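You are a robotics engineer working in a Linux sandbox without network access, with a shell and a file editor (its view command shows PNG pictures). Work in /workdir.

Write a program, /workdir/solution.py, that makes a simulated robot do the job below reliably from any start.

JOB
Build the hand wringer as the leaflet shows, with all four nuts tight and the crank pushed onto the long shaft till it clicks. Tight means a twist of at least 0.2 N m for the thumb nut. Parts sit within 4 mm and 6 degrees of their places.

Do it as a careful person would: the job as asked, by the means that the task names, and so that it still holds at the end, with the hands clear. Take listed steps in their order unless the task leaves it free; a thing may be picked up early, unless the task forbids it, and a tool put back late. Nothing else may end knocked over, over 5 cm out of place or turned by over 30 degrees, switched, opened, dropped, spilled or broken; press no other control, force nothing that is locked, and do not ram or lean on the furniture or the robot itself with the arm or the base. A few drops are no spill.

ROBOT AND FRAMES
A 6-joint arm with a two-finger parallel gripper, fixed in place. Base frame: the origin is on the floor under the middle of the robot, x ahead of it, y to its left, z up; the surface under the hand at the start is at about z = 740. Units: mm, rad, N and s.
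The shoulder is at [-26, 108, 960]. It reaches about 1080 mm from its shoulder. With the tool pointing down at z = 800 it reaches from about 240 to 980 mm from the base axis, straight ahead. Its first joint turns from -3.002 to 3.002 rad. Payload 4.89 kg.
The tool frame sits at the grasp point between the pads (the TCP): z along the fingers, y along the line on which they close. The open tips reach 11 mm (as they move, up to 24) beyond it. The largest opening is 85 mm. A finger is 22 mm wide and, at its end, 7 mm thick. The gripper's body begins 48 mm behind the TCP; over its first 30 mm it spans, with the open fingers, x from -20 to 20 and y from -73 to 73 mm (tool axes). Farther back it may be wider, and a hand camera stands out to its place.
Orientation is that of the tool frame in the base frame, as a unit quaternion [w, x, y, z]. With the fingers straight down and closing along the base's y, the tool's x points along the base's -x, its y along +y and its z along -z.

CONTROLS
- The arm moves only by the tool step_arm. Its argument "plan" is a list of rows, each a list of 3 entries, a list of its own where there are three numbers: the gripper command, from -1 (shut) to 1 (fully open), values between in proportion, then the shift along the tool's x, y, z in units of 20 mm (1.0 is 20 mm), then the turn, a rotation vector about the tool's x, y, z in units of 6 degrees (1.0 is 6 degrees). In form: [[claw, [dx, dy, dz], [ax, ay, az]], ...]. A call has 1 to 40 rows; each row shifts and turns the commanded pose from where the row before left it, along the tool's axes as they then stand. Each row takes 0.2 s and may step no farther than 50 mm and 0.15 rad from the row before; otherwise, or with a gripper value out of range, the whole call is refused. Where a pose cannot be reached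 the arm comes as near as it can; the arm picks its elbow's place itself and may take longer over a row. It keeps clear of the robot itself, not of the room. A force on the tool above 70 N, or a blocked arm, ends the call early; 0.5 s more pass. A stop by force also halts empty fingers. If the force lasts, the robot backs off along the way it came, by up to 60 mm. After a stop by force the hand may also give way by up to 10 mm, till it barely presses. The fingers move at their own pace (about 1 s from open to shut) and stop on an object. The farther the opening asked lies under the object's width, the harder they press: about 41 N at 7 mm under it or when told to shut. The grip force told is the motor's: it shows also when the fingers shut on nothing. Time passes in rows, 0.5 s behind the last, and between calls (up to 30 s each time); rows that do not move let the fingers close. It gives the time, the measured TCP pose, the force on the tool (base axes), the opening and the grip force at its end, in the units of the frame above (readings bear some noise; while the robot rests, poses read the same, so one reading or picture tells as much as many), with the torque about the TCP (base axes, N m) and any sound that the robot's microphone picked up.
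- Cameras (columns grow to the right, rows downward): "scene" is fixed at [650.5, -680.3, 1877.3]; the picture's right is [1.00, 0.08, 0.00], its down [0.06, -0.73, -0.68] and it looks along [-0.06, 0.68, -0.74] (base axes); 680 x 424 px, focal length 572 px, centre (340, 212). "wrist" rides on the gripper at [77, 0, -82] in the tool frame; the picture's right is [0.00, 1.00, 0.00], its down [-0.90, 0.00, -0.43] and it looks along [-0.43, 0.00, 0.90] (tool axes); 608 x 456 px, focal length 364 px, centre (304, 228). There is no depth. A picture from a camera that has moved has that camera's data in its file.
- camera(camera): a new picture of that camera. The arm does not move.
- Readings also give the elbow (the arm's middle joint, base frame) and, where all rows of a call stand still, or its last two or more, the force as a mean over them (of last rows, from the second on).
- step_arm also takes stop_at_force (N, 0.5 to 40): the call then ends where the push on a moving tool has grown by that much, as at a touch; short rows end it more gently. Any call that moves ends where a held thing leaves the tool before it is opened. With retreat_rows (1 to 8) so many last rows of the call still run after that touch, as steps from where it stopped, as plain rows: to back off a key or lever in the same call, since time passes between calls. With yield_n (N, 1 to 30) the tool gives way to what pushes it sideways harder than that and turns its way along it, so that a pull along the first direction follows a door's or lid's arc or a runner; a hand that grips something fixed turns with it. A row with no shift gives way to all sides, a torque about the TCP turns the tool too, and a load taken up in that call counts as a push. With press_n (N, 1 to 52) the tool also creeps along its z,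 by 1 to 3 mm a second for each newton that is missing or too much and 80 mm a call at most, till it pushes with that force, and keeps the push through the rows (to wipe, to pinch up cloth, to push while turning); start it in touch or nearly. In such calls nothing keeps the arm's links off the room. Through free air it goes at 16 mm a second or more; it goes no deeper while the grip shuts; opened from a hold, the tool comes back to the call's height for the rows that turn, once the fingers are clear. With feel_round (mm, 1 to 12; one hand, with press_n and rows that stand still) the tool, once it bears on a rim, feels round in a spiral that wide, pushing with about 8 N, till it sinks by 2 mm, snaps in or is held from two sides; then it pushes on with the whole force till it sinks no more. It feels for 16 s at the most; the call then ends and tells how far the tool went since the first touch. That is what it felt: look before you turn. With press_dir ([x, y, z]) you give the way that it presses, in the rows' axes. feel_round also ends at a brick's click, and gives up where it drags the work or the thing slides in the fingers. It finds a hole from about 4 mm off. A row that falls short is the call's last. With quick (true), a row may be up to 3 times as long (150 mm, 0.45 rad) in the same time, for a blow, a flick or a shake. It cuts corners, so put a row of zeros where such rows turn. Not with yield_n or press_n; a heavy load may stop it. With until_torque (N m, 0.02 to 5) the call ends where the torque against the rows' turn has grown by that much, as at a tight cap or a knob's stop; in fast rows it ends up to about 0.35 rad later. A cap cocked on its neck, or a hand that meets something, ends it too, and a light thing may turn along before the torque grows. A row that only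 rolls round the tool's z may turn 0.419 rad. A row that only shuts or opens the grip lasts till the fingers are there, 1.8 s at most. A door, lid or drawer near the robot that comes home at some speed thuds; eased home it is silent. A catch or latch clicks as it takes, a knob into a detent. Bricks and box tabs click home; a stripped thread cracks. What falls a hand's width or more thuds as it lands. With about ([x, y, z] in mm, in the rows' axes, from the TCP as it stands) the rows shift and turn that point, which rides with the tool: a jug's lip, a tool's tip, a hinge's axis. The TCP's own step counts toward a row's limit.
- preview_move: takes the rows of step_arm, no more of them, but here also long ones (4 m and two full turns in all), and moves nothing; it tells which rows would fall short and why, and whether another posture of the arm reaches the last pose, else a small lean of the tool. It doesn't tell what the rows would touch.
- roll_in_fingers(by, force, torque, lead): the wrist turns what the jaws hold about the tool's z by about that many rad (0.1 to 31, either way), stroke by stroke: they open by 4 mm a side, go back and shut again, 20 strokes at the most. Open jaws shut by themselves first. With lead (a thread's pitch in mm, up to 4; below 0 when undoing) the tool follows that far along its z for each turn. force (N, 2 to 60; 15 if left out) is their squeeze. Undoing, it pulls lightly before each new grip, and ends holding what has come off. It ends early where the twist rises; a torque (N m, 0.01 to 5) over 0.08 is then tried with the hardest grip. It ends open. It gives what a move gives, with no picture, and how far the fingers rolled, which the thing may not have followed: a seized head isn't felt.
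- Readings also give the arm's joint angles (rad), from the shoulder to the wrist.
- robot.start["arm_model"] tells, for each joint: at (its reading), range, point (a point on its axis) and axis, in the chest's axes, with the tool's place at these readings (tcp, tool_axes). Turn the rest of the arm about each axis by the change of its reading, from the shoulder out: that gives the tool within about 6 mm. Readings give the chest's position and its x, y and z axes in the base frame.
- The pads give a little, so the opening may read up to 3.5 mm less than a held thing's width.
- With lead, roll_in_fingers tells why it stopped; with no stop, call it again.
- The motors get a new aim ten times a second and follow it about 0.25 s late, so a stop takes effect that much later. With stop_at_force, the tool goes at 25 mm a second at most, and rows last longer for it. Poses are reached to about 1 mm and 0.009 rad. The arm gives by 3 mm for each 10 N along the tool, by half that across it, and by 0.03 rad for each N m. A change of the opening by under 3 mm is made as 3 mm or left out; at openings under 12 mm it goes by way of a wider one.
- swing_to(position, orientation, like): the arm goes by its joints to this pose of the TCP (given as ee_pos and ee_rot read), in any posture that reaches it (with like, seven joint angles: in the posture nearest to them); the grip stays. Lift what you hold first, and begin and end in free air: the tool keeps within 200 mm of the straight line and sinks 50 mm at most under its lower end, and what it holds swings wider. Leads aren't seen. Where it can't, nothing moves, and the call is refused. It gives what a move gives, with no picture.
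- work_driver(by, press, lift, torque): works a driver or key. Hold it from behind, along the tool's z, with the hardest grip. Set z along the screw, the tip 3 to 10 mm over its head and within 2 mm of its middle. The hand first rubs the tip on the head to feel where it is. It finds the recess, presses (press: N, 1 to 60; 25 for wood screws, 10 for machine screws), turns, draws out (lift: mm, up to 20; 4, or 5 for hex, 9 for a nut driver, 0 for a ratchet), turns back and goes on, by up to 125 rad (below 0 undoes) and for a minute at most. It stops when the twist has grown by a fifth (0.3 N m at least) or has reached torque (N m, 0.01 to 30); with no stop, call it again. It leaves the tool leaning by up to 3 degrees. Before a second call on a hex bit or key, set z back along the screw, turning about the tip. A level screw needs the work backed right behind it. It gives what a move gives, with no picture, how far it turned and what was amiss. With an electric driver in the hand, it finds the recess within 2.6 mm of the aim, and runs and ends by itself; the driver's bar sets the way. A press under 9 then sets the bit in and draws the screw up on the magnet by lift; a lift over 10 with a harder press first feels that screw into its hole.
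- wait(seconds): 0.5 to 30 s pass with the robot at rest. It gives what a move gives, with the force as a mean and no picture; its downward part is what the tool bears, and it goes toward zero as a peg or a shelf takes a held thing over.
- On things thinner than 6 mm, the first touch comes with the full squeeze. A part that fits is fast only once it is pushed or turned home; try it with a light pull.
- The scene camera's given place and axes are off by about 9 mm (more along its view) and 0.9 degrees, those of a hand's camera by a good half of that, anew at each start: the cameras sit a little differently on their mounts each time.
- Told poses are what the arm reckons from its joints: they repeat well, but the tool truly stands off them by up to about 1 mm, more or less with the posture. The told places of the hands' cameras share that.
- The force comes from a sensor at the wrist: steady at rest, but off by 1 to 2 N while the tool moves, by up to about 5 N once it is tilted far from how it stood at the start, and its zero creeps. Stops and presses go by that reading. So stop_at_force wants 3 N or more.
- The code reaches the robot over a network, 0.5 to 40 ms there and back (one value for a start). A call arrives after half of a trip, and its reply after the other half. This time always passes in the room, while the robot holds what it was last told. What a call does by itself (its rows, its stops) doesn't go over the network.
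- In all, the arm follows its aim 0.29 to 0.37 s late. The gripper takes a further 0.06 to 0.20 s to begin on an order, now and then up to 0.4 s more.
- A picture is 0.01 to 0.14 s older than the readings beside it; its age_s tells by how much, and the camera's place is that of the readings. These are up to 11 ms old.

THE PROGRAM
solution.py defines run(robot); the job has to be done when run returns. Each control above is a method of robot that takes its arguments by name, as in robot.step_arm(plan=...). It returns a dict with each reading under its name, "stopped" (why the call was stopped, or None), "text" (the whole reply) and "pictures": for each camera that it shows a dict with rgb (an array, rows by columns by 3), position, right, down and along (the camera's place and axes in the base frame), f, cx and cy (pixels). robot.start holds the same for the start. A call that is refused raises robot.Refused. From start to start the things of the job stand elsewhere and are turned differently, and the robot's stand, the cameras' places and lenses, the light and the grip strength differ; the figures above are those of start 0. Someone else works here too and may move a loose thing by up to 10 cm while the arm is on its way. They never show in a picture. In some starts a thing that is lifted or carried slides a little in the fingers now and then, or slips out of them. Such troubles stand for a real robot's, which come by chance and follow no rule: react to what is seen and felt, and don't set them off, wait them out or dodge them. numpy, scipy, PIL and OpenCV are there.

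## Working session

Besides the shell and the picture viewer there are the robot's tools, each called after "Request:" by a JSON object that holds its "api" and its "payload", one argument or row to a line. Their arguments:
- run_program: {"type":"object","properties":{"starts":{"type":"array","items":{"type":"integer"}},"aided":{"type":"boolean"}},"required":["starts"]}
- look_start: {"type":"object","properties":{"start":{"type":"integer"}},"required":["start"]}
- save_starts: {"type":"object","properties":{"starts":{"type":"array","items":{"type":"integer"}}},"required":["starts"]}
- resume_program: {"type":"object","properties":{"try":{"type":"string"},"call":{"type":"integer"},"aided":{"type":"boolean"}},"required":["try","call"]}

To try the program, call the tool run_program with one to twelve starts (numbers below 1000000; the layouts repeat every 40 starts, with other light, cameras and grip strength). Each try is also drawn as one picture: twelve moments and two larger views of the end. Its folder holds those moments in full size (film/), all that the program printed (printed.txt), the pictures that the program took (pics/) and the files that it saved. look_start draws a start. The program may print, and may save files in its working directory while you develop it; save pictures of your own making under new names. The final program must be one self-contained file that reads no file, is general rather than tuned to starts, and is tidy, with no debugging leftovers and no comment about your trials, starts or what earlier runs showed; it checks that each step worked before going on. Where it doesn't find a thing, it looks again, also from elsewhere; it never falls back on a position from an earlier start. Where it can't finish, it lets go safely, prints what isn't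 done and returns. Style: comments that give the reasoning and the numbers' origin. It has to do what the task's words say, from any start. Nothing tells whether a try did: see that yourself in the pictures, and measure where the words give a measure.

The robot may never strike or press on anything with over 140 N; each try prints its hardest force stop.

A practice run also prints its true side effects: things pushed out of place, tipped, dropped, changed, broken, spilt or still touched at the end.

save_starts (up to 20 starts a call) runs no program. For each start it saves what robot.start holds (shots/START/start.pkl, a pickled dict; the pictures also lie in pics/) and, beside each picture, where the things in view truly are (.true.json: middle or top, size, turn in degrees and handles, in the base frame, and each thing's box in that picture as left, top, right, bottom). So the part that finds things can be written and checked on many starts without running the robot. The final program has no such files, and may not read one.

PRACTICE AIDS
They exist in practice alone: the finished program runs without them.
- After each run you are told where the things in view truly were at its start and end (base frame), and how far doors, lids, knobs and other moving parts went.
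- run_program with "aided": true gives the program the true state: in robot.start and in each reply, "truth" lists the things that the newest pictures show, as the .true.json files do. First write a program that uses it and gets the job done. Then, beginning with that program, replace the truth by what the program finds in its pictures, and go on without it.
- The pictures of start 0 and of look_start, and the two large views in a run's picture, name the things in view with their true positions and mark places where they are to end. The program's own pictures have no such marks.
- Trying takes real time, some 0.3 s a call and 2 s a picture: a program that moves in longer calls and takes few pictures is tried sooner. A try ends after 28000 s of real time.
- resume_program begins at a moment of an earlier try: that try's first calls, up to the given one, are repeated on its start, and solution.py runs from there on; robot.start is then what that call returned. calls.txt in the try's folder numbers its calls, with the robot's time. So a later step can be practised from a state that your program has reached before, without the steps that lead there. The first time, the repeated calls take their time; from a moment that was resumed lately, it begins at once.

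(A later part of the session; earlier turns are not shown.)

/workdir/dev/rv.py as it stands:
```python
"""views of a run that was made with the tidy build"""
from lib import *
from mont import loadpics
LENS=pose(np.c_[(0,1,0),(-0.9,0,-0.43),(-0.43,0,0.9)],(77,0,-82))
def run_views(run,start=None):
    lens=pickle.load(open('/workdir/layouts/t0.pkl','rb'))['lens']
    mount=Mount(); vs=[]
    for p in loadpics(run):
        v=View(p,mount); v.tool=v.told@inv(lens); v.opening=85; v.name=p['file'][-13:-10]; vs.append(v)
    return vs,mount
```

```bash
cd /workdir && cmp solution.py runs/044_start173/solution.py && echo identical; python - <<'E'
from PIL import Image, ImageDraw
ns=[342,350,353,360,368,378,385,395,403,413,421,429]
W,H=608,456
im=Image.new('RGB',(W*3,H*4))
for i,n in enumerate(ns):
    p=Image.open(f'runs/044_start173/pics/{n}_wrist.png').convert('RGB')
    ImageDraw.Draw(p).text((5,5),str(n),fill=(255,0,0))
    im.paste(p,((i%3)*W,(i//3)*H))
im.save('view/n173.png')
E
sed -n 338,432p runs/044_start173/calls.txt | cut -c1-200; grep -n "def can_put" -A28 solution.py; grep -n "def measure" -A45 solution.py
```

```text
identical
338 845.0 s step_arm
339 845.0 s camera
340 850.4 s step_arm
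341 850.4 s camera
342 852.5 s step_arm
343 855.6 s step_arm
344 856.8 s step_arm
345 857.9 s step_arm
346 859.5 s step_arm
347 865.2 s step_arm
348 865.3 s camera
349 866.5 s step_arm
350 870.5 s step_arm
351 872.6 s step_arm
352 873.8 s step_arm
353 876.3 s step_arm
354 885.3 s step_arm
355 886.8 s step_arm
356 886.8 s camera
357 894.1 s step_arm
358 894.1 s camera
359 896.2 s step_arm
360 899.0 s step_arm
361 900.2 s step_arm
362 901.2 s step_arm
363 903.1 s step_arm
364 905.8 s step_arm
365 905.9 s camera
366 907.1 s step_arm
367 911.1 s step_arm
368 912.5 s step_arm
369 913.8 s step_arm
370 916.2 s step_arm
371 925.2 s step_arm
372 926.6 s step_arm
373 926.6 s camera
374 928.6 s step_arm
375 930.2 s step_arm
376 932.8 s step_arm
377 935.1 s step_arm
378 936.3 s step_arm
379 937.3 s step_arm
380 939.0 s step_arm
381 939.0 s camera
382 947.6 s step_arm
383 950.0 s step_arm
384 951.3 s step_arm
385 954.9 s step_arm
386 955.9 s step_arm
387 959.5 s step_arm
388 961.2 s step_arm
389 965.7 s step_arm
390 967.8 s step_arm
391 971.4 s step_arm
392 972.8 s step_arm
393 976.4 s step_arm
394 977.5 s step_arm
395 981.1 s step_arm
396 982.5 s step_arm
397 986.2 s step_arm
398 987.2 s step_arm
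399 990.8 s step_arm
400 992.2 s step_arm
401 996.8 s step_arm
402 998.9 s step_arm
403 1002.5 s step_arm
404 1003.9 s step_arm
405 1007.5 s step_arm
406 1008.8 s step_arm
407 1012.4 s step_arm
408 1013.8 s step_arm
409 1017.4 s step_arm
410 1018.7 s step_arm
411 1020.1 s step_arm
412 1028.0 s step_arm
413 1028.0 s camera
414 1030.0 s step_arm
415 1034.0 s step_arm
416 1036.0 s step_arm
417 1037.3 s step_arm
418 1039.7 s step_arm
419 1047.5 s step_arm
420 1047.5 s camera
421 1049.8 s step_arm
422 1051.5 s step_arm
423 1053.9 s step_arm
424 1056.1 s step_arm
425 1057.3 s step_arm
426 1058.4 s step_arm
427 1060.0 s step_arm
428 1060.0 s camera
429 1067.2 s step_arm
430 1069.7 s step_arm
431 1071.1 s step_arm
432 1075.6 s step_arm
1872:    def can_put(self, room, place, tool, leeway=0.0):
1873-        """Whether the hand gets in to this pose, in which the part is seated, and out again."""
1874-        # The blocks' guide is the studs themselves; the hand passes them by a millimetre or two.
1875-        need = (-2 if place.kind in BLOCKS else 2.5) - leeway
1876-        return (all(room.is_clear(up(tool, h, self.axis_of(place)), need, leeway / 40)
1877-                    for h in np.linspace(self.lowest(place, tool), place.above, 5))
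1878-                and room.is_clear(self.way_out(place, tool), 5 - leeway, leeway / 40))
1879-
1880-    def goal_for(self, room, place, hold):
1881-        """The pose of the place that the hand best reaches with this hold, or None."""
1882-        if not place.suits(hold):
1883-            return None
1884-        room = room.using(hold.width + 8)
1885-        goals = [goal for goal in place.poses(self.frame.T)
1886-                 if self.can_put(room, place, goal @ hold.T)]
1887-
1888-        def cost(goal):  # the wrist little turned; the crank's arm hanging as low as may be
1889-            return 0.1 * abs(self.arm.kinematics.joints(goal @ hold.T, 0.2)[5]) - goal[2, 2]
1890-
1891-        return min(goals, key=cost, default=None)
1892-
1893-    def options(self, things):
1894-        """(thing, its pose, hold) for all holds in reach: upright ones first, and those that
1895-        turn the wrist least."""
1896-        kinematics, options = self.arm.kinematics, []
1897-        for thing in things:
1898-            for turned, hold in [] if thing.tumbled else HOLDS[thing.kind]:
1899-                q = kinematics.joints(thing.T @ turned @ hold.T)
1900-                if q is not None:
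2088:    def measure(self, view):
2089-        """Finds how the held part sits in the fingers."""
2090-        held = self.held
2091-        pads = view.tool @ shift(Z * (tip_reach(self.hold.width) - PINCH))
2092-
2093-        def fitted(swing, reach, freedom):
2094-            T = pads @ turn(Y * swing) @ inv(pads) @ held.T
2095-            return fit(held.model, T, [view], (), reach, freedom, inv(T) @ pads)
2096-
2097-        # One view tells little along its line of sight, so a slide has to fit clearly better.
2098-        T, score = fitted(0, 1.5, AS_GRIPPED)
2099-        score += 0.04
2100-        for swing in rad([0, 6, -6, 13, -13, 20, -20, 28, -28]):
2101-            if swing == 0 or score < 0.64:
2102-                T, score = best_of([(T, score), fitted(swing, 3.0, SLID)])
2103-        if score < FOUND - 0.05:
2104-            raise Trouble(f"the {held.kind} is not seen in the fingers")
2105-        held.T, self.in_hand = T, inv(view.tool) @ T
2106-
2107-    def let_go(self, spare=10):
2108-        self.arm.set_opening(min(self.hold.width + spare, FULL_OPENING))
2109-        self.arm.rest(2)
2110-        self.held, self.in_hand = None, None
2111-
2112-    def set_down(self, spot):
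2113-        """Puts the held part on the table."""
2114-        arm, thing = self.arm, self.held
2115-        self.go(up(spot @ inv(self.in_hand), LIFT))
2116-        with contextlib.suppress(Trouble):  # the table is felt in any case
2117-            self.measure(self.picture())
2118-        tool = spot @ inv(self.in_hand)
2119-        if arm.line(up(tool, 8), step=6, stop_at_force=6):
2120-            arm.line(up(tool, -3), step=1, stop_at_force=4)
2121-        thing.T, thing.laid = spot, True
2122-        self.let_go(self.hold.opening - self.hold.width)
2123-        arm.line(back(arm.aim, 45))
2124-
2125-    def put_aside(self):
2126-        """Puts the held part on any free spot, lying as it did before it was taken."""
2127-        room = self.room()
2128-        hand = room.using(self.hold.opening)
2129-        for spot in self.free_spots(room, self.held.kind, self.lay):
2130-            tool = spot @ inv(self.in_hand)
2131-            if (hand.is_clear(tool, 1.5) and hand.is_clear(back(tool, 45), 5)
2132-                    and self.way_to(up(tool, LIFT))):
2133-                return self.set_down(spot)
```

View /workdir/view/n173.png

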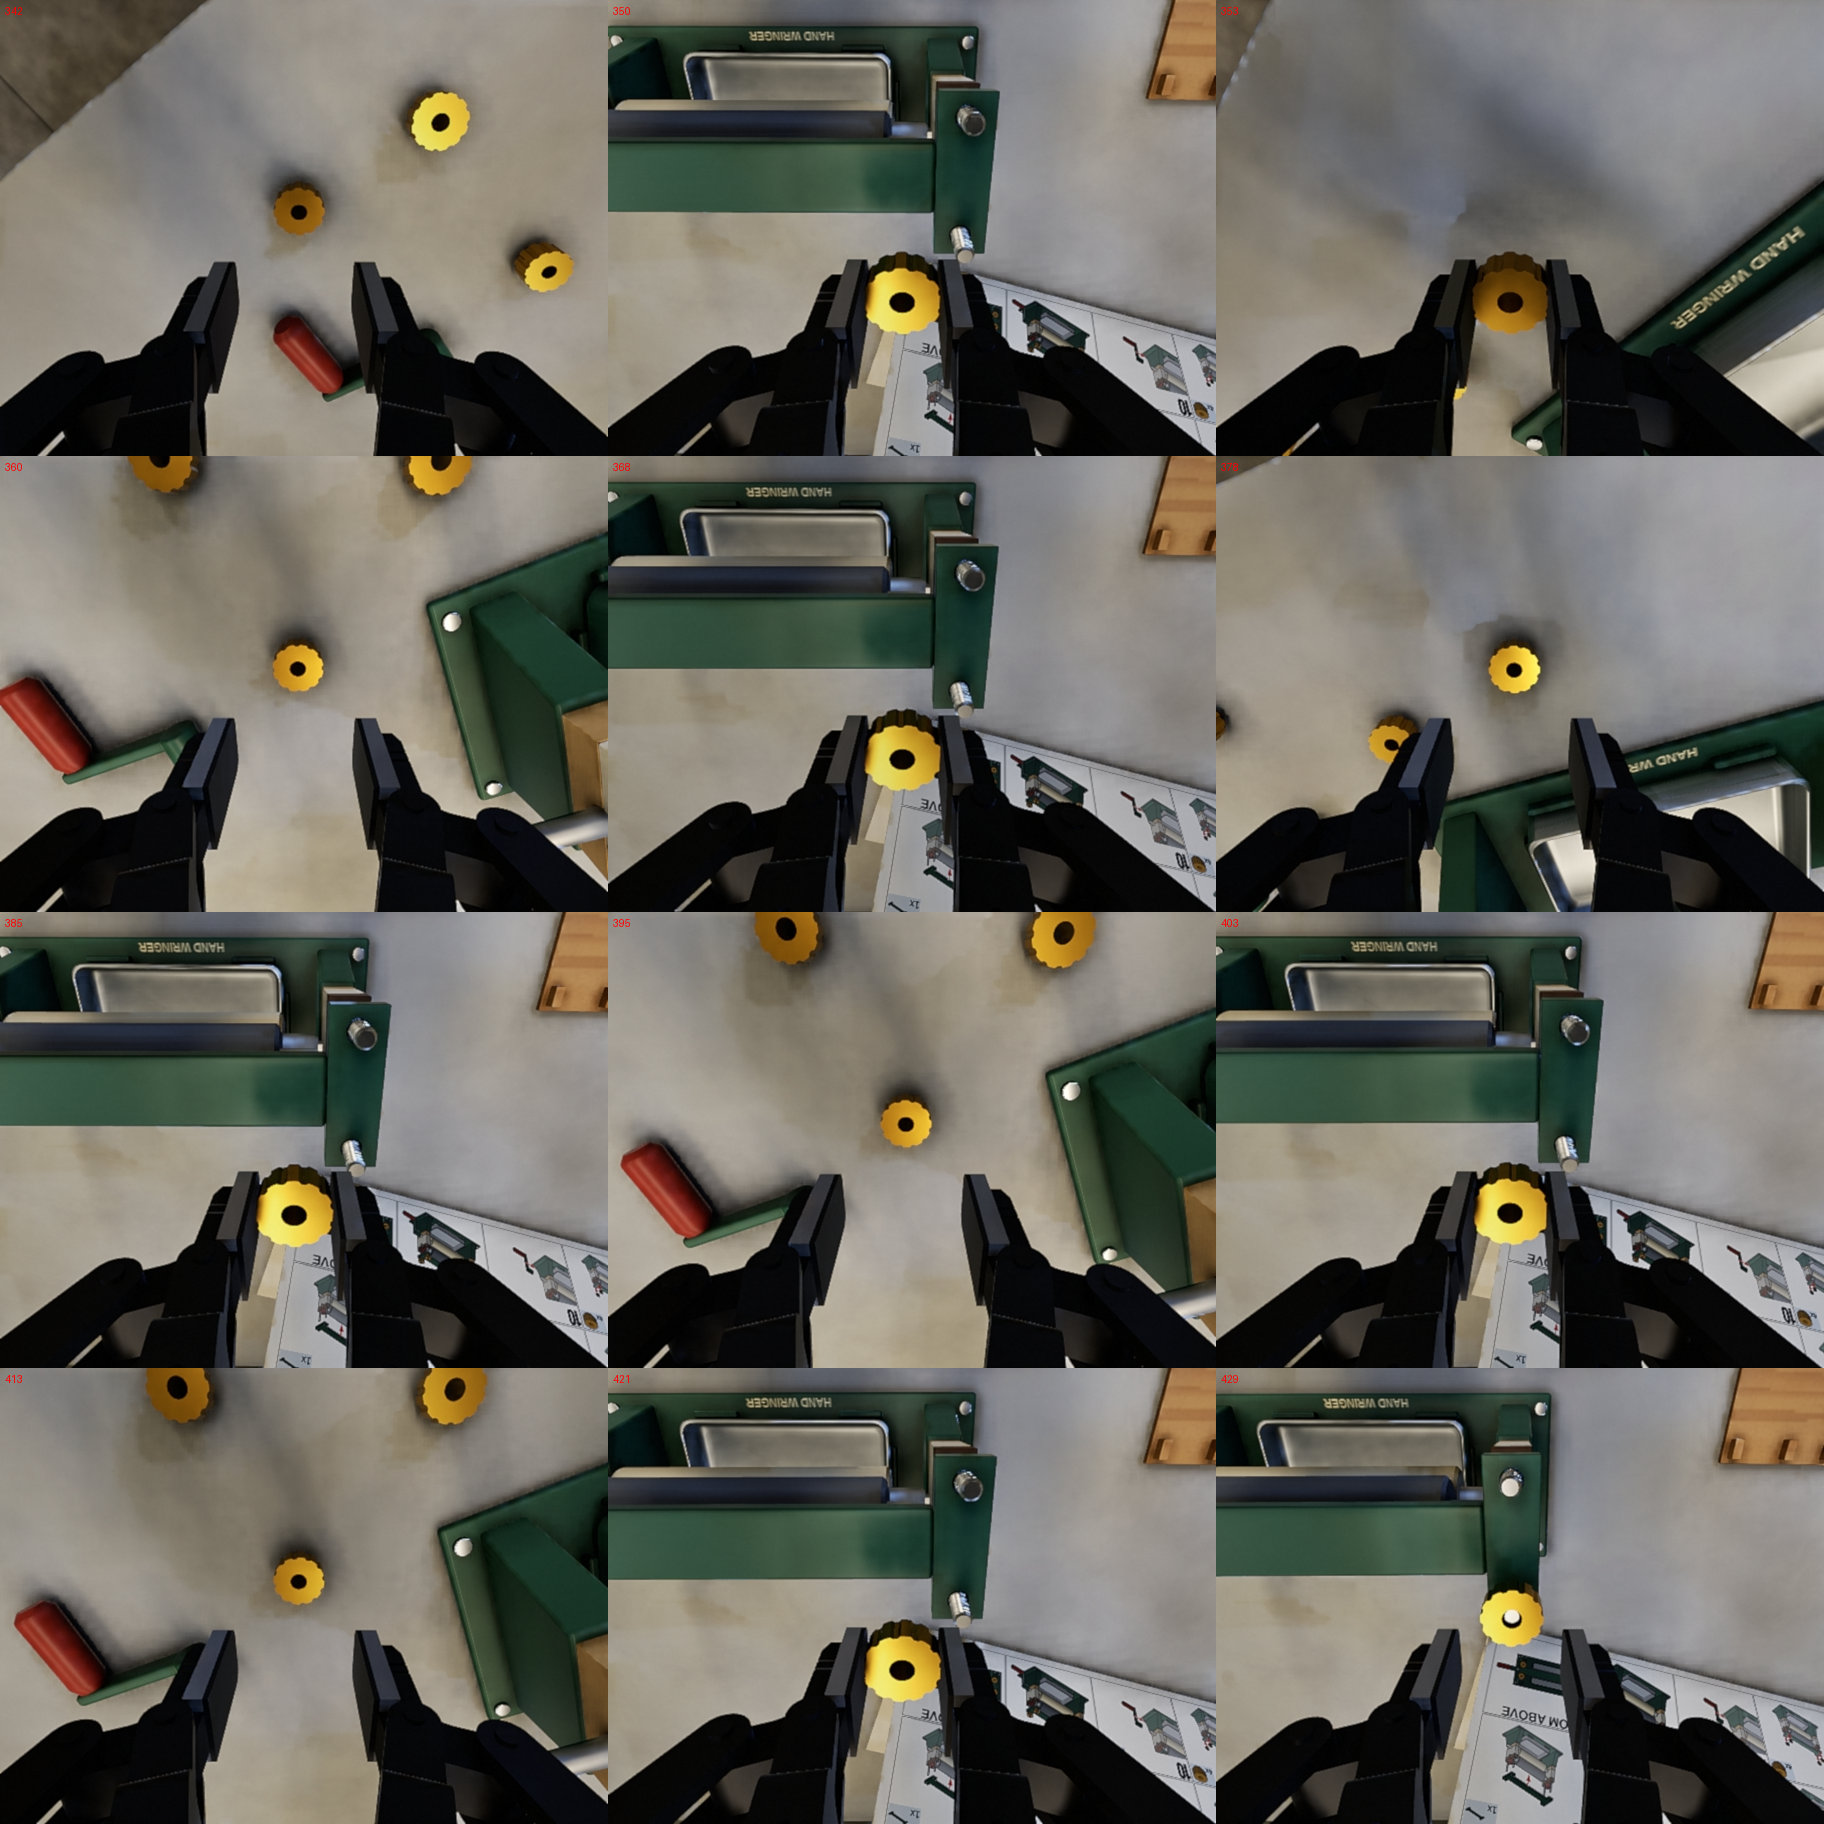

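```bash
cd /workdir && grep -n "def is_clear" -B2 -A22 solution.py; grep -n "class Kinematics" -A95 solution.py; grep -n "def way_out" -A14 solution.py; grep -n "def lowest" -A12 solution.py; cat dev/t68.py; cat dev/t67.py
```

```text
1171-        return least
1172-
1173:    def is_clear(self, T, margin, slack=0.0):
1174-        return self.clearance(T, slack, margin) >= margin
1175-
1176-    def raised(self, T, height):
1177-        """The pose lifted to a height, and drawn towards the base as far as the reach demands."""
1178-        lifted = shift(Z * max(height - T[2, 3], 0)) @ T
1179-        inwards = unit((self.kinematics.base - T[:3, 3]) * (1, 1, 0))
1180-        for drawn in range(0, 300, 15):
1181-            if self.kinematics.joints(shift(inwards * drawn) @ lifted) is not None:
1182-                return shift(inwards * drawn) @ lifted
1183-        return lifted
1184-
1185-    def lowered(self, T, spot, height):
1186-        """The pose over a spot, with the lowest point of hand and load this far off the table."""
1187-        lowest = (self.hand[:, :3] @ T[2, :3] - self.hand[:, 3]).min()
1188-        return pose(T[:3, :3], (*spot[:2], self.table + height - lowest))
1189-
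1190-    def halfway(self, A, B):
1191-        """The pose midway between two, turned as the joints go."""
1192-        qa, qb = (self.kinematics.joints(T, self.SLACK) for T in (A, B))
1193-        middle = blend(A, B, 0.5)
1194-        if qa is not None and qb is not None:
1195-            middle[:3, :3] = self.kinematics.tool_pose((qa + qb) / 2)[:3, :3]
490:class Kinematics:
491-    """Closed-form kinematics, elbow up, with the link lengths that the robot reports."""
492-
493-    def __init__(self, start):
494-        model = start["arm_model"]
495-        points = np.array(model["point"]) + start["chest position"]
496-        self.base = points[0]
497-        sideways = np.array(model["axis"][1])
498-        self.upper = np.linalg.norm(np.cross(points[3] - points[1], sideways))
499-        self.fore = np.linalg.norm(points[4] - points[3])
500-        self.side_near = (points[4] - self.base) @ sideways
501-        self.side = (points[5] - self.base) @ sideways
502-        wrist_axis, tool_axis = np.array(model["axis"][5]), np.array(model["axis"][6])
503-        self.wrist = abs((points[6] - points[5]) @ wrist_axis)
504-        self.tool = (np.add(model["tcp"], start["chest position"]) - points[5]) @ tool_axis
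505-        # Keep off the joint ends, the stretched elbow and the folded wrist.
506-        self.limits = np.array(model["range"])[[0, 1, 3, 4, 5, 6]] + (0.1, -0.1)
507-        self.limits[2], self.limits[4] = (0.16, 2.6), (0.4, 2.74)
508-
509-    def joints(self, T, slack=0.0):
510-        """Joint angles for a tool pose, or None where it is out of reach."""
511-        z = T[:3, 2]
512-        wrist = T[:3, 3] - self.tool * z - self.base
513-        distance = np.hypot(wrist[0], wrist[1])
514-        if distance < 270 - 400 * slack:  # nearer, the hand meets the robot's own stand
515-            return None
516-        pan = np.arctan2(wrist[1], wrist[0]) - np.arcsin(self.side / distance)
517-        out = np.array([np.cos(pan), np.sin(pan), 0])
518-        # The second wrist joint's axis is square to the tool's and lies in the arm's plane.
519-        lean = np.arctan2(z @ out, -z[2])
520-        link = np.cos(lean) * out + np.sin(lean) * Z
521-        r, h = wrist @ out - self.wrist * np.cos(lean), wrist[2] - self.wrist * np.sin(lean)
522-        bend = (r * r + h * h - self.upper ** 2 - self.fore ** 2) / (2 * self.upper * self.fore)
523-        if abs(bend) > 1 + slack:
524-            return None
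525-        elbow = np.arccos(min(bend, 1))
526-        lift = np.arctan2(r, h) - np.arctan2(self.fore * np.sin(elbow),
527-                                             self.upper + self.fore * np.cos(elbow))
528-        q = np.array([pan, lift, elbow, lift + elbow + lean,
529-                      np.arccos(np.clip(z[1] * out[0] - z[0] * out[1], -1, 1)),
530-                      np.arctan2(-T[:3, 1] @ -link, T[:3, 0] @ -link)])
531-        inside = np.all(q > self.limits[:, 0] - slack) and np.all(q < self.limits[:, 1] + slack)
532-        return q if inside else None
533-
534-    def links(self, q):
535-        """The elbow, the first wrist joint, and the directions across the arm and along its end."""
536-        out = np.array([np.cos(q[0]), np.sin(q[0]), 0])
537-        across = np.array([-out[1], out[0], 0])
538-        upper, fore, link = (np.sin(a) * out + np.cos(a) * Z
539-                             for a in (q[1], q[1] + q[2], q[1] + q[2] - q[3] + np.pi / 2))
540-        elbow = self.base + self.upper * upper + self.side_near * across
541-        return elbow, elbow + self.fore * fore, across, link
542-
543-    def tool_pose(self, q):
544-        _, wrist, across, link = self.links(q)
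545-        z = np.cos(q[4]) * across + np.sin(q[4]) * np.cross(across, link)
546-        x = np.sin(q[5]) * np.cross(link, z) - np.cos(q[5]) * link
547-        at = wrist + (self.side - self.side_near) * across + self.wrist * link + self.tool * z
548-        return pose(np.c_[x, np.cross(z, x), z], at)
549-
550-    def spheres(self, q):
551-        """Spheres that fill the forearm, its wide end and the two wrist links, as measured."""
552-        elbow, wrist, across, link = self.links(q)
553-        along, end = unit(wrist - elbow), wrist - 8 * across
554-        second = wrist + (self.side - self.side_near) * across
555-        chains = ((elbow, wrist - 90 * along, 9, 52), (end - 60 * along, end + 5 * along, 3, 68),
556-                  (wrist + 50 * across, second, 4, 43),
557-                  (second - 22 * link, second + (self.wrist + 12) * link, 6, 43))
558-        return np.vstack([np.c_[np.linspace(a, b, count), np.full(count, radius)]
559-                          for a, b, count, radius in chains])
560-
561-
562-class Arm:
563-    """Moves the tool along given poses and keeps the newest readings."""
564-
565-    MAX_ROWS = 40
566-    NOISE = np.repeat([0.5, 0.004], 3)  # how far stiction leaves the tool off the commanded pose
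567-
568-    def __init__(self, robot):
569-        self.robot = robot
570-        self.kinematics = Kinematics(robot.start)
571-        self.read(robot.start)
572-        self.aim = self.T  # the commanded pose
573-        self.doubt = np.diag(self.NOISE ** 2)  # its covariance
574-        self.opening = self.width  # the opening that is asked for
575-        self.grasp = None  # the opening that was read when the fingers shut on a part
576-        self.heard = ""
577-
578-    def read(self, reply):
579-        w, x, y, z = reply["ee_rot"]
580-        self.T = pose(Rotation.from_quat([x, y, z, w]).as_matrix(), reply["ee_pos"])
581-        self.force = np.array(reply.get("mean force") or reply["contact_force"], float)
582-        self.torque = np.array(reply["torque"], float)
583-        self.width, self.squeeze = reply["grip_width"], reply["finger_force"]
584-        self.stopped, self.text = reply["stopped"], reply["text"]
585-
1868:    def way_out(self, place, tool):
1869-        """Where the hand goes from a part that it has put in."""
1870-        return back(tool, 40) if place.kind == "crank" else up(tool, place.above + 5)
1871-
1872-    def can_put(self, room, place, tool, leeway=0.0):
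1873-        """Whether the hand gets in to this pose, in which the part is seated, and out again."""
1874-        # The blocks' guide is the studs themselves; the hand passes them by a millimetre or two.
1875-        need = (-2 if place.kind in BLOCKS else 2.5) - leeway
1876-        return (all(room.is_clear(up(tool, h, self.axis_of(place)), need, leeway / 40)
1877-                    for h in np.linspace(self.lowest(place, tool), place.above, 5))
1878-                and room.is_clear(self.way_out(place, tool), 5 - leeway, leeway / 40))
1879-
1880-    def goal_for(self, room, place, hold):
1881-        """The pose of the place that the hand best reaches with this hold, or None."""
1882-        if not place.suits(hold):
1861:    def lowest(self, place, tool):
1862-        """How far above its seat a part is let go."""
1863-        if place.kind in BLOCKS:  # lower down, the studs would meet the hand
1864-            return max(self.table + STUD_TOP - STUD_ROOM - tool[2, 3], 0.0)
1865-        # A nut finds its thread best by itself, and so does the pan its place between the ribs.
1866-        return {"nut": THREAD + 4.5, "pan": RIB_HEIGHT}.get(place.kind, 0.0)
1867-
1868-    def way_out(self, place, tool):
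1869-        """Where the hand goes from a part that it has put in."""
1870-        return back(tool, 40) if place.kind == "crank" else up(tool, place.above + 5)
1871-
1872-    def can_put(self, room, place, tool, leeway=0.0):
1873-        """Whether the hand gets in to this pose, in which the part is seated, and out again."""
from ev import *
run=sys.argv[1]
b,vs,F,d,mis=bench(run); b.take_stock(vs,F); F=b.frame.T
allv,m=run_views(run); m.error=vs[0].mount.error
for i,v in enumerate(allv):
    if i>44:
        L=inv(F)@v.tool; print(i,v.name,np.round(L[:3,3]),'lean',round(np.degrees(np.arccos(-L[2,2]))),'yaw',round(np.degrees(yaw_of(L))))
from ev import *
run=sys.argv[1]
b,vs,F,d,mis=bench(run); b.take_stock(vs,F); F=b.frame.T
allv,m=run_views(run); m.error=vs[0].mount.error
seat=F@flat(SHAFT_END-BORE_DEPTH,0,LEVEL['crank'],0); ims=[]
places=leaflet_order(); others=[b.frame]+[Thing(p.kind,F@p.T) for p in places[1:-1]]
for v in allv[-int(sys.argv[2]):]:
    fs=ranked(fit(MODELS['crank'],seat@turn(X*a),[v],others,4.0,(3,2,2,.2,.02,.02)) for a in rad(np.arange(0,360,12)))
    T,s=fs[0]; print(v.name,np.round((inv(seat)@T)[:3,3],1),np.degrees(rotvec(inv(seat)@T)).round(1),round(s,2),'tool',np.round((inv(F)@v.tool)[:3,3]))
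    im=v.rgb.copy(); c,_=cv2.findContours(np.uint8(v.outline(MODELS['crank'],T)),cv2.RETR_EXTERNAL,cv2.CHAIN_APPROX_NONE); cv2.drawContours(im,c,-1,(255,0,255),1)
    p=v.project(carry(seat,(30,0,-30)))[0].astype(int); im=np.pad(im,((100,100),(100,100),(0,0)))[p[1]:p[1]+200,p[0]:p[0]+200]
    ims.append(cv2.resize(im,None,fx=2,fy=2,interpolation=cv2.INTER_CUBIC))
ims+= [ims[0]*0]*(-len(ims)%4)
cv2.imwrite('/workdir/view/x.png',np.vstack([np.hstack(ims[i:i+4]) for i in range(0,len(ims),4)])[...,::-1])
```

```bash
cd /workdir && sed -n 2277,2550p solution.py; ls shots | tr '\n' ' '
```

```text
    def put_on(self, place, goal):
        """Brings the held part onto its seat, lets go and draws back. Returns the way it went."""
        arm = self.arm
        slide = Slide(arm, goal @ inv(self.in_hand), self.axis_of(place), Thing(place.kind, goal))
        try:
            for _ in range(3):
                slide = self.sight(place, goal)
                self.go(slide.at(place.above))
                if (slide.click_home() if place.kind == "crank"
                        else slide.lower(place.ledges, self.lowest(place, slide.seated))):
                    break
                arm.line(slide.at(place.above), step=5)
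            else:
                raise Trouble(f"the {place.name} does not go on")
        except Slip:  # over its place it may well have dropped in; the check will tell
            if place.kind == "crank" or np.linalg.norm((arm.T - slide.seated)[:2, 3]) > 45:
                raise
        self.held.T = self.frame.T @ place.T if place.kind == "crank" else goal  # a crank swings
        slide.guided = arm.grasp is not None
        self.let_go()
        if slide.guided and place.kind == "pan":
            slide.settle()
        below = up(arm.aim, -min(slide.height, place.above), slide.axis)
        arm.line(self.way_out(place, below), step=12)
        return slide

    def is_seated(self, place, thing, goal, guided):
        """Finds a part that was put in, on its seat or stuck on the way there."""
        seat, views = up(goal, THREAD * (place.kind == "nut")), [self.picture()]
        for heading in (50, -50, None):
            heights = [0] if heading else np.arange(0, place.above - 10, 5)
            T, score = best_of(fit(thing.model, up(seat, height), views, self.others(thing), 2.0,
                                   (2, 2, 5, 0.03, 0.03, 0.03)) for height in heights)
            raised = (carry(T, thing.model.corners) - carry(seat, thing.model.corners))[:, 2]
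            on_rib = place.kind == "pan" and max(raised.max(), np.ptp(raised)) > RIB_HEIGHT / 2
            # The task allows 4 mm and 6 degrees, and the frame is located to about 1 mm.
            if score > SURE and np.all(np.less(gap(seat, T), (3, rad(4)))) and not on_rib:
                thing.T = goal
                return True
            if heading:
                views += self.look_at(seat[:3, 3], yaw_of(self.frame.T) + rad(90 + heading), 300)
        # An empty place scores up to 0.56, which will do only for a part that was felt to go in.
        if score < (FOUND - 0.1 if guided and place.kind != "nut" else SURE):
            self.strike_off(thing)
            raise Trouble(f"the {place.name} is not at its place")
        thing.T = T
        return False

    def take_back(self, place, thing, slide):
        """Grips a part that has stuck and lifts it off again, if the fingers get at it."""
        arm, offset = self.arm, twist(slide.part.T, thing.T)[:3]
        offset[2] = max(offset[2], self.lowest(place, slide.seated))
        above = shift(offset * (1, 1, 0)) @ slide.at(place.above)
        arm.opening = self.hold.width + 10
        self.go(above)
        if arm.line(shift(offset) @ slide.seated, step=3, stop_at_force=8):
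            self.shut_on(thing, self.hold)
        arm.line(above, step=5)

    def fill(self, place):
        """Fetches a part and puts it in its place, anew if it does not come down on its seat."""
        goal = self.fetch(place)
        thing = self.held
        for attempt in range(3):
            if self.held:
                slide = self.put_on(place, goal)
            # The crank has clicked; it is looked at when it has swung out.
            place.done = place.kind == "crank" or self.is_seated(place, thing, goal, slide.guided)
            if place.done or attempt == 2:  # then the parts that follow may still press it down
                break
            self.take_back(place, thing, slide)
        thing.loose, place.thing = False, thing
        if place.kind == "pan":
            thing.model = MODELS["open pan"]
        if place.kind == "top bar" and place.done:  # at this height it has a close stack under it
            for below in self.places[1:self.places.index(place)]:
                below.done = True

    # ---- the nuts ----

    def stroke_for(self, place):
        """(the angle, the nut's pose at its start, the hold) of the longest stroke on a nut.

        The hand turns about the stud, so it may lean as the reach demands; roll_in_fingers could
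        only turn about the tool's own axis.
        """
        room, seat = self.room(place.thing).using(36), self.frame.T @ place.T
        step, best = rad(5), (0, None, None)
        for lean in LEANS[abs(LEANS) < rad(31)]:
            hold = Hold(Z * 11, Y, 24.0, lean, spare=12)
            grips = [seat @ turn(-Z * i * step) @ hold.T for i in range(72)]
            free = [all(room.is_clear(up(grip, h), 1.5) for h in (0, 30)) for grip in grips]
            for first in range(72):  # 285 degrees at most, which the wrist turns without unwinding
                count = next((i for i in range(58) if not free[(first + i) % 72]), 58) - 1
                if count * step > best[0]:
                    best = count * step, seat @ turn(-Z * first * step), hold
            if best[0] > rad(90):
                break
        if best[0] < rad(20):
            raise Trouble(f"the {place.name} cannot be turned")
        return best

    def twist_home(self, poses, idle):
        """Turns the hand through the poses till the nut is tight; returns whether it is. The twist
        is read at rest, since the stop by torque misses it where the pads slide over the knurl."""
        arm, count, peak = self.arm, 1, 0.0
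        while poses and peak < TIGHT:
            arm.follow(poses[:count])
            poses, peak = poses[count:], max(peak, arm.torque[2] - idle)
            count = 1 + int((TIGHT - peak) / 0.13)  # what a row adds on a nut that is stuck
        return peak > TIGHT - 0.06

    def screw(self, place, angle, firmly):
        """Turns a nut on by an angle, stroke by stroke. Returns the angle after which it was
        tight, or None."""
        arm, start = self.arm, place.turned
        span, seat, hold = self.stroke_for(place)
        if firmly and place.flats is not None:
            # The pads find a flat every 45 degrees. Begun on one, the hand's turn is the nut's.
            skip = (yaw_of(seat @ hold.T) - place.flats) % rad(45)
            if span - skip > rad(30):
                span, seat = span - skip, seat @ turn(-Z * skip)
        fast = 0.13 if hold.lean else 0.39  # a pure roll may be three times as fast as other rows
        strokes = int(np.ceil(angle / span))

        def way(first, last, step):  # the buffers give by about a millimetre
            height = max(THREAD - PITCH * place.turned / (2 * np.pi), -1)
            return [up(seat @ turn(-Z * yaw) @ hold.T, height)
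                    for yaw in np.r_[spaced([first], [last], step)[:, 0], last]]

        arm.opening, grip = hold.opening, way(0, 0, fast)[0]
        self.go(up(grip, 25))
        if not arm.line(grip, step=4, stop_at_force=8):
            arm.line(up(grip, 25))
            raise Trouble(f"the fingers do not get onto the {place.name}")
        for stroke in range(strokes):
            if stroke:
                arm.follow(way(angle / strokes, 0, fast))
            idle, before = arm.torque[2], arm.T
            arm.set_opening(0 if firmly else hold.width - 3)
            if firmly:
                tight = self.twist_home(way(0, angle / strokes, 0.05), idle)
            else:
                tight = not arm.follow(way(0, angle / strokes, fast), until_torque=TIGHT)
            turned = -rotvec(arm.T @ inv(before))[2]
            place.turned += turned if turned > -0.2 else turned + 2 * np.pi
            place.flats = yaw_of(arm.T) + rad(7) * tight  # less the pads' give
            gripped = abs(arm.width - hold.width) < 3 and arm.squeeze > 5
            arm.set_opening(hold.opening)
            if tight or not gripped:
                break
        arm.line(up(arm.aim, 30))
        if not gripped:
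            raise Trouble(f"the {place.name} is not felt between the fingers")
        return place.turned - start if tight else None

    def tighten(self, nuts):
        """Goes round crosswise, a good quarter turn at a time, until no nut gives any more: each
        one that is tightened presses the buffer together and so eases its neighbour."""
        firm_rounds = 0
        for _ in range(16):
            angles = [self.persist(self.screw, place, 1.75, True) for place in nuts]
            firm_rounds = 0 if None in angles else firm_rounds + 1
            self.tight = firm_rounds > 0
            # Some 8 degrees of each angle are the pads' give.
            if firm_rounds > 6 or (firm_rounds > 1 and max(angles) < rad(15)):
                return

    # ---- the crank ----

    def find_crank(self, place):
        """Looks at the crank on its shaft; returns its angle from hanging straight down."""
        F, crank, views = self.frame.T, place.thing, []
        seat = F @ place.T
        for heading in (160, 110, 210):
            views += self.look_at(carry(seat, X * 30), yaw_of(F) + rad(heading), 300)
            T, score = best_of(fit(crank.model, seat @ turn(X * angle), views, self.others(crank),
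                                   4.0, (3, 2, 2, 0.2, 0.02, 0.02))
                               for angle in rad(np.arange(0, 360, 12)))
            if score > FOUND and gap(seat, T)[0] < 5:
                crank.T, angle = T, rotvec(inv(seat) @ T)[0]
                place.done = abs(angle) < rad(5)
                return angle
        place.done = False
        raise Trouble("the crank is not seen on its shaft")

    def hang_crank(self, place):
        """The leaflet shows the crank hanging down, but friction stops its swing some degrees
        short. Where the rollers spring back when it is let go, it is led that much farther."""
        angle, aim = self.find_crank(place), 0.0
        for _ in range(6):
            if abs(angle) < rad(3):
                return
            self.lead_crank(place, angle, aim)
            angle = self.find_crank(place)
            aim = np.clip(aim - angle, -rad(45), rad(45))

    def lead_crank(self, place, angle, aim):
        """The half-open fingers lead the crank's handle from one angle to another."""
        arm, room = self.arm, self.room(place.thing).using(45)
        handle = [carry(self.frame.T @ place.T @ turn(X * a), (HUB_LENGTH + 40, 0, -CRANK_THROW))
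                  for a in spaced([angle], [aim], 0.06)[:, 0]]
        for lean, side in itertools.product(LEANS[:7], (-1, 1)):
            hold = Hold(np.zeros(3), side * Y, 21, lean, -20)
            way = [pose(self.frame.T[:3, :3], point) @ hold.T for point in handle]
            if all(room.is_clear(T, 2) for T in way + [back(way[0], 50), back(way[-1], 50)]):
                arm.opening = 45
                self.go(back(way[0], 50))
                if arm.line(way[0], step=5, stop_at_force=6):
                    arm.set_opening(26)
                    arm.follow(way + way[-1:] * 2, stop_at_force=10)
                    arm.set_opening(21.5)
                    arm.set_opening(45)
                arm.line(back(arm.aim, 50))
                return

    # ---- the whole job ----

    def persist(self, step, *arguments):
        """Does a step; after trouble it frees the hand and tries again. A slip comes by chance
        and says little about the next attempt, so it counts half."""
        patience = 10
        while True:
            try:
                self.free_hand()
                return step(*arguments)
            except Trouble as trouble:
                patience -= 1 if isinstance(trouble, Slip) else 2
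                if patience <= 0:
                    raise
                print(f"Trying again, since {trouble}.")

    def run_down(self, place):
        """Spins a nut down till it is a quarter turn short of the bar."""
        angle = 2 * np.pi * (THREAD / PITCH - 0.25)
        self.screw(place, max(angle - place.turned, 0.1), firmly=False)

    def build(self):
        self.persist(self.survey)
        nuts = [place for place in self.places if place.kind == "nut"]
        for place in self.places:
            self.persist(self.fill, place)
            if place in nuts:
                self.persist(self.run_down, place)
            if place is nuts[-1]:
                self.tighten(nuts)
        self.persist(self.hang_crank, self.places[-1])

    def withdraw(self):
        """Sets down what is held, on the table or else on what lies below; takes the hand up."""
        arm = self.arm
        with contextlib.suppress(Trouble):
            self.free_hand()
        with contextlib.suppress(Trouble):
            if self.held:
                arm.line(up(arm.aim, self.table - arm.aim[2, 3]), step=3, stop_at_force=5)
                self.let_go()
                arm.line(back(arm.aim, 45))
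            self.go(self.room().raised(arm.aim, self.table + STUD_TOP + 100))

    def undone(self):
        return ([f"the {place.name} is not in its place" for place in self.places if not place.done]
                + ["the nuts are not tight"] * (not self.tight))


def run(robot):
    builder = Builder(robot)
    try:
        builder.build()
    except Trouble as trouble:
        print(f"Stopping, since {trouble}.")
    builder.withdraw()
    undone = builder.undone()
    print("Not done: " + "; ".join(undone) + "." if undone else "The wringer is built.")
0 1 10 11 12 13 14 15 16 17 18 19 2 20 21 22 23 24 25 26 27 28 29 3 30 31 32 33 34 35 36 37 38 39 4 5 6 7 8 9 
```

```bash
cd /workdir && cat dev/ev.py | head -90; grep -n "def clearance" -A32 solution.py; grep -n "def fetch" -A60 solution.py; grep -n "^class Hold" -A32 solution.py; grep -n "^HOLDS" -B60 -A10 solution.py | grep -n -i "nut" ; grep -n "^AS_GRIPPED\|^SLID\|^LEANS" solution.py; grep -n "^class Place" -A40 solution.py
```

```text
"""survey on all saved tries, against the truth"""
from rv import *
import os
RUNS=[r for r in sorted(os.listdir('/workdir/runs')) if r[:3] in ('010','022','023','026','028','035','036','037','038','039','040','041','042')]
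def bench(run):
    s=int(run.split('start')[1]); d=pickle.load(open(f'/workdir/layouts/t{s%40}.pkl','rb'))
    lens=d['lens']; mount=Mount(); vs=[]
    for f in sorted(glob.glob(f'/workdir/runs/{run}/pics/*wrist.png'))[:9]:
        j=json.load(open(f[:-4]+'.json')); j['rgb']=cv2.imread(f)[...,::-1].copy()
        v=View(j,mount); v.tool=v.told@inv(lens); v.opening=85; vs.append(v)
    b=Bench.__new__(Bench); b.held=None; b.table,mis=calibrate(vs,mount)
    F=[T for k,T,l in d['things'] if k=='frame'][0]
    return b,vs,flat(*F[:2,3],b.table,yaw_of(F)),d,mis
def error(t,d):
    T=min((T for k,T,l in d['things'] if k==t.kind),key=lambda T:np.linalg.norm(T[:2,3]-t.T[:2,3]))
    a=(np.degrees(yaw_of(t.T)-yaw_of(T))+90)%180-90
    return np.linalg.norm(T[:2,3]-t.T[:2,3]),0 if t.kind in('nut','buffer') else abs(a)
if __name__=='__main__':
  for run in RUNS[int(sys.argv[1])::2]:
    t=time.process_time(); b,vs,F,d,mis=bench(run); ok=b.take_stock(vs,F)
    E=[(t.kind,*error(t,d)) for t in b.things if t.loose and t.kind!='crank']
    print(run,round(mis,2),bool(ok),b.missing(),[(k,round(e,1),round(a,1)) for k,e,a in E if e>3 or a>1.6],round(time.process_time()-t),flush=True)
1155:    def clearance(self, T, slack=0.0, enough=30.0):
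1156-        """The least gap at this tool pose, up to what is enough; far below zero out of reach."""
1157-        q = self.kinematics.joints(T, slack)
1158-        if q is None:
1159-            return -1000.0
1160-        spheres = np.vstack([np.c_[carry(T, self.hand[:, :3]), self.hand[:, 3]],
1161-                             self.kinematics.spheres(q)])
1162-        above = spheres[:, 2] - spheres[:, 3] - (self.floor or self.table)
1163-        # Pads and load work right at the table, whose height is known far better than any place.
1164-        above[spheres[:, 3] < 5] += 10
1165-        least, sizes = min(above.min(), enough), np.digitize(spheres[:, 3], (5, 16))
1166-        for size in range(3):  # by size, since the search is the faster the shorter its reach
1167-            centres, radii = np.hsplit(spheres[sizes == size], [3])
1168-            reach = max(least + radii.max(), 0.1)
1169-            distances = self.tree.query(centres, distance_upper_bound=reach)[0]
1170-            least = min(least, (distances - radii[:, 0]).min())
1171-        return least
1172-
1173-    def is_clear(self, T, margin, slack=0.0):
1174-        return self.clearance(T, slack, margin) >= margin
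1175-
1176-    def raised(self, T, height):
1177-        """The pose lifted to a height, and drawn towards the base as far as the reach demands."""
1178-        lifted = shift(Z * max(height - T[2, 3], 0)) @ T
1179-        inwards = unit((self.kinematics.base - T[:3, 3]) * (1, 1, 0))
1180-        for drawn in range(0, 300, 15):
1181-            if self.kinematics.joints(shift(inwards * drawn) @ lifted) is not None:
1182-                return shift(inwards * drawn) @ lifted
1183-        return lifted
1184-
1185-    def lowered(self, T, spot, height):
1186-        """The pose over a spot, with the lowest point of hand and load this far off the table."""
1187-        lowest = (self.hand[:, :3] @ T[2, :3] - self.hand[:, 3]).min()
--
1770:    def clearance(T, opening):
1771-        centres, radii = np.hsplit(hand_spheres(round(opening)), [3])
1772-        return (skin.query(carry(T, centres), distance_upper_bound=50)[0] - radii[:, 0]).min()
1773-
1774-    return [(turned, hold) for turned, hold in holds_on(kind)
1775-            if all(clearance(turned @ back(hold.T, d), hold.opening) > margin for d in (0, 15, 35))]
1776-
1777-
1778-HOLDS = {kind: workable_holds(kind) for kind in KIT}
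1779-
1780-
1781-class Place:
1782-    """Where a part belongs and how it gets there, in the frame's axes."""
1783-
1784-    def __init__(self, name, kind, x=0.0, y=0.0):
1785-        self.name, self.kind = name, kind
1786-        self.thing, self.done = None, False  # the part that was put in; whether it was seen to sit
1787-        self.T = flat(x, y, LEVEL[kind], np.pi / 2 if kind in BLOCKS else 0)
1788-        self.axis = X if kind == "crank" else Z  # heights over the seat count along it
1789-        # The heights at which the part may catch, and where its way in begins: clear of the studs,
1790-        # but for the pan, which goes in between them, and the crank, which has to leave the shaft's
1791-        # end in view.
1792-        tips, shoulder = STUD_TOP - LEVEL[kind], SHOULDER - LEVEL[kind]
1793-        self.ledges = {"pan": [], "buffer": [PIN_HEIGHT], "nut": [tips], "crank": [BORE_DEPTH],
1794-                       **dict.fromkeys(ROLLERS, [])}.get(kind, [tips, shoulder])
1795-        self.above = {"pan": 75, "crank": BORE_DEPTH + 25,
1796-                      **dict.fromkeys(ROLLERS, tips + 22)}.get(kind, tips + 16)
1797-        # How far a nut has been screwed down, and the hand's yaw in which the pads lie flat on it.
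1798-        self.turned, self.flats = 0.0, None
1799-
1800-    def poses(self, F):
1801-        """All the poses in the base frame that come to the same."""
1802-        steps = {"drive roller": 1, "nut": 12, "crank": 36}.get(self.kind, 2)
2020:    def fetch(self, place):
2021-        """Takes a part for this place; returns the pose it is to get there. A part that lies too
2022-        far off or too cramped for the hold that its place needs is first moved to a free spot,
2023-        and so is one that the growing stack would put out of reach."""
2024-        for _ in range(14):
2025-            if self.lost_at is not None or not self.loose(place.kind):
2026-                self.find_again()
2027-            if not self.loose(place.kind):
2028-                raise Trouble(f"the {place.kind} is not found")
2029-            if any(self.move(thing, its_place) for thing, its_place in self.stranded()):
2030-                continue
2031-            plan = self.plan(place)
2032-            if plan is not None:
2033-                if self.take(*plan[:3]):
2034-                    return plan[3]
2035-            elif not any(self.move(thing, place) for thing in self.loose(place.kind)):
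2036-                self.failed = []
2037-                self.strike_off(self.loose(place.kind)[0])  # a new look may show it lying otherwise
2038-                raise Trouble(f"no hold on the {place.kind} is in reach")
2039-        raise Trouble(f"the {place.kind} could not be taken")
2040-
2041-    def move(self, thing, place):
2042-        """Brings a part to a better spot on the table. Returns False if there is no way to."""
2043-        plan = self.plan_righting(thing) if thing.tumbled else self.plan_move(thing, place)
2044-        if plan is None and thing.kind in LENGTH and not thing.laid:
2045-            plan = self.plan_rescue(thing)
2046-        if plan is not None and self.take(*plan[:3]):
2047-            self.set_down(plan[3])
2048-        return plan is not None
2049-
2050-    def take(self, thing, T, hold):
2051-        """Grips and lifts a thing. Returns False, with nothing moved, if the plan is outdated."""
2052-        arm, turned = self.arm, inv(thing.T) @ T
2053-        arm.opening = hold.opening
2054-        self.go(back(T @ hold.T, STAND_OFF))
2055-        views = [self.picture()]
2056-        if not self.shows(views[0], thing):
2057-            views += self.look_down_at(thing.middle, 0, 240)
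2058-        self.review(views)
2059-        self.check_way_up(thing, views[-1:])
2060-        moved, T = np.any(np.greater(gap(T, thing.T @ turned), (1, 0.03))), thing.T @ turned
2061-        if thing not in self.things or (moved and not self.can_take(self.room(thing), T, hold)):
2062-            return False
2063-        self.lay, thing.T, grip = thing.T, T, T @ hold.T
2064-        self.go(back(grip, STAND_OFF))
2065-        # All of the way in is felt, since somebody may move a thing at any moment.
2066-        if not (arm.line(grip, step=5, stop_at_force=8) and self.shut_on(thing, hold)):
2067-            arm.line(back(grip, STAND_OFF))
2068-            self.failed.append(grip)
2069-            self.strike_off(thing)
2070-            raise Trouble(f"the fingers did not get hold of the {thing.kind}")
2071-        if not arm.line(up(grip, LIFT), step=7, stop_at_force=25):
2072-            raise Trouble(f"the {thing.kind} did not come up ({arm.stopped})")
2073-        return True
2074-
2075-    def shut_on(self, thing, hold):
2076-        """Shuts the fingers, and opens them again unless they stop at the thing's width."""
2077-        arm = self.arm
2078-        arm.set_opening(max(hold.width - 9, 0))  # the full squeeze
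2079-        arm.rest()
2080-        # Rubber gives by 4 mm; on nothing, the fingers go on to the opening asked.
1635:class Hold:
1636-    """The tool's pose in a part's frame, for a grip at a spot; the pads close along across."""
1637-
1638-    margin = 1.5  # the gap that the hand keeps to other things
1639-
1640-    def __init__(self, spot, across, width, lean=0.0, ground=0.0, cost=0.0, spare=16.0, down=-Z):
1641-        """ground: what lies under the pads, as a height against down. spare: extra opening."""
1642-        rotation = np.c_[np.cross(across, down), across, down] @ turn(Y * lean)[:3, :3]
1643-        # The lowest corner of the 22 mm wide pads stays 2.5 mm off the ground.
1644-        lowest = -down @ spot - PINCH * np.cos(lean) - 11 * abs(np.sin(lean))
1645-        spot = spot - down * max(ground + 2.5 - lowest, 0)
1646-        self.T = pose(rotation, spot - rotation[:, 2] * (tip_reach(width) - PINCH))
1647-        self.width, self.opening = width, min(width + spare, FULL_OPENING)
1648-        self.lean, self.across, self.cost = lean, across, cost + abs(lean)
1649-
1650-    def tips(self, T):
1651-        """The height of the pads' lowest corner, with the part at T."""
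1652-        half = self.opening / 2 + 7
1653-        corners = grid((-11, 11), (-half, half), [tip_reach(self.width)])
1654-        return carry(T @ self.T, corners)[:, 2].min()
1655-
1656-
1657-def wall_holds(lean, side):
1658-    """Yields (a turn of the pan, a hold) by a wall: in its middle or off it, and square or aslant,
1659-    where the pads tip the pan up and turn it as they shut."""
1660-    for wall, along, tip, skew in itertools.product(
1661-            (48.5 * Y, -48.5 * Y, 78.5 * X, -78.5 * X), (0, 25, -25, 50, -50), rad([0, 8, 16]),
1662-            rad([0, 12, -12, 24, -24])):
1663-        edge, short = np.cross(Z, unit(wall)), abs(unit(wall)[0])
1664-        spot, cost = wall + along * edge, 0.2 * short + abs(along) / 50 + 3 * tip + 4 * abs(skew)
1665-        if not (short and abs(along) > 25):
1666-            yield (shift(spot) @ turn(Z * skew) @ turn(edge * tip) @ shift(-spot),
1667-                   Hold(spot + 14 * Z, side * abs(unit(wall)), PAN_WALL, lean, 3.5, cost,
1632:LEANS = rad([0] + [sign * angle for angle in (6, 12, 18, 24, 30, 40, 50, 60) for sign in (1, -1)])
2016:AS_GRIPPED, SLID = (1, 0.5, 1, 0.01, 0.015, 0.01), (4, 0.5, 4, 0.01, 0.1, 0.01)
1781:class Place:
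1782-    """Where a part belongs and how it gets there, in the frame's axes."""
1783-
1784-    def __init__(self, name, kind, x=0.0, y=0.0):
1785-        self.name, self.kind = name, kind
1786-        self.thing, self.done = None, False  # the part that was put in; whether it was seen to sit
1787-        self.T = flat(x, y, LEVEL[kind], np.pi / 2 if kind in BLOCKS else 0)
1788-        self.axis = X if kind == "crank" else Z  # heights over the seat count along it
1789-        # The heights at which the part may catch, and where its way in begins: clear of the studs,
1790-        # but for the pan, which goes in between them, and the crank, which has to leave the shaft's
1791-        # end in view.
1792-        tips, shoulder = STUD_TOP - LEVEL[kind], SHOULDER - LEVEL[kind]
1793-        self.ledges = {"pan": [], "buffer": [PIN_HEIGHT], "nut": [tips], "crank": [BORE_DEPTH],
1794-                       **dict.fromkeys(ROLLERS, [])}.get(kind, [tips, shoulder])
1795-        self.above = {"pan": 75, "crank": BORE_DEPTH + 25,
1796-                      **dict.fromkeys(ROLLERS, tips + 22)}.get(kind, tips + 16)
1797-        # How far a nut has been screwed down, and the hand's yaw in which the pads lie flat on it.
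1798-        self.turned, self.flats = 0.0, None
1799-
1800-    def poses(self, F):
1801-        """All the poses in the base frame that come to the same."""
1802-        steps = {"drive roller": 1, "nut": 12, "crank": 36}.get(self.kind, 2)
1803-        first = turn(Z * np.pi / 2 * (self.kind == "buffer"))  # the pads go between the studs
1804-        return [F @ self.T @ first @ turn(self.axis * 2 * np.pi * i / steps) for i in range(steps)]
1805-
1806-    def suits(self, hold):
1807-        """Whether the part can be put in with this hold at all."""
1808-        if self.kind in BLOCKS:  # only a nearly upright hand over the middle fits between the studs
1809-            palm = carry(hold.T, -Z * 63)
1810-            return abs(hold.lean) < rad(13) and hold.width == 20 and abs(palm[0]) < 4
1811-        if self.kind == "pan":  # the odder holds only serve to fetch it from afar
1812-            return hold.cost - abs(hold.lean) < 0.8
1813-        if self.kind == "crank":  # by the hub, with the camera on the handle's side
1814-            return hold.T[0, 0] > 0.9 and hold.across[0] == 0
1815-        return self.kind not in ("buffer", "nut") or abs(hold.lean) < rad(21)
1816-
1817-
1818-def leaflet_order():
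1819-    """Steps 2 to 10 of the leaflet; step 1 is the frame, which stands ready."""
1820-    def pair(kind):
1821-        return [Place(f"left {kind}", kind, -STUD_X), Place(f"right {kind}", kind, STUD_X)]
```

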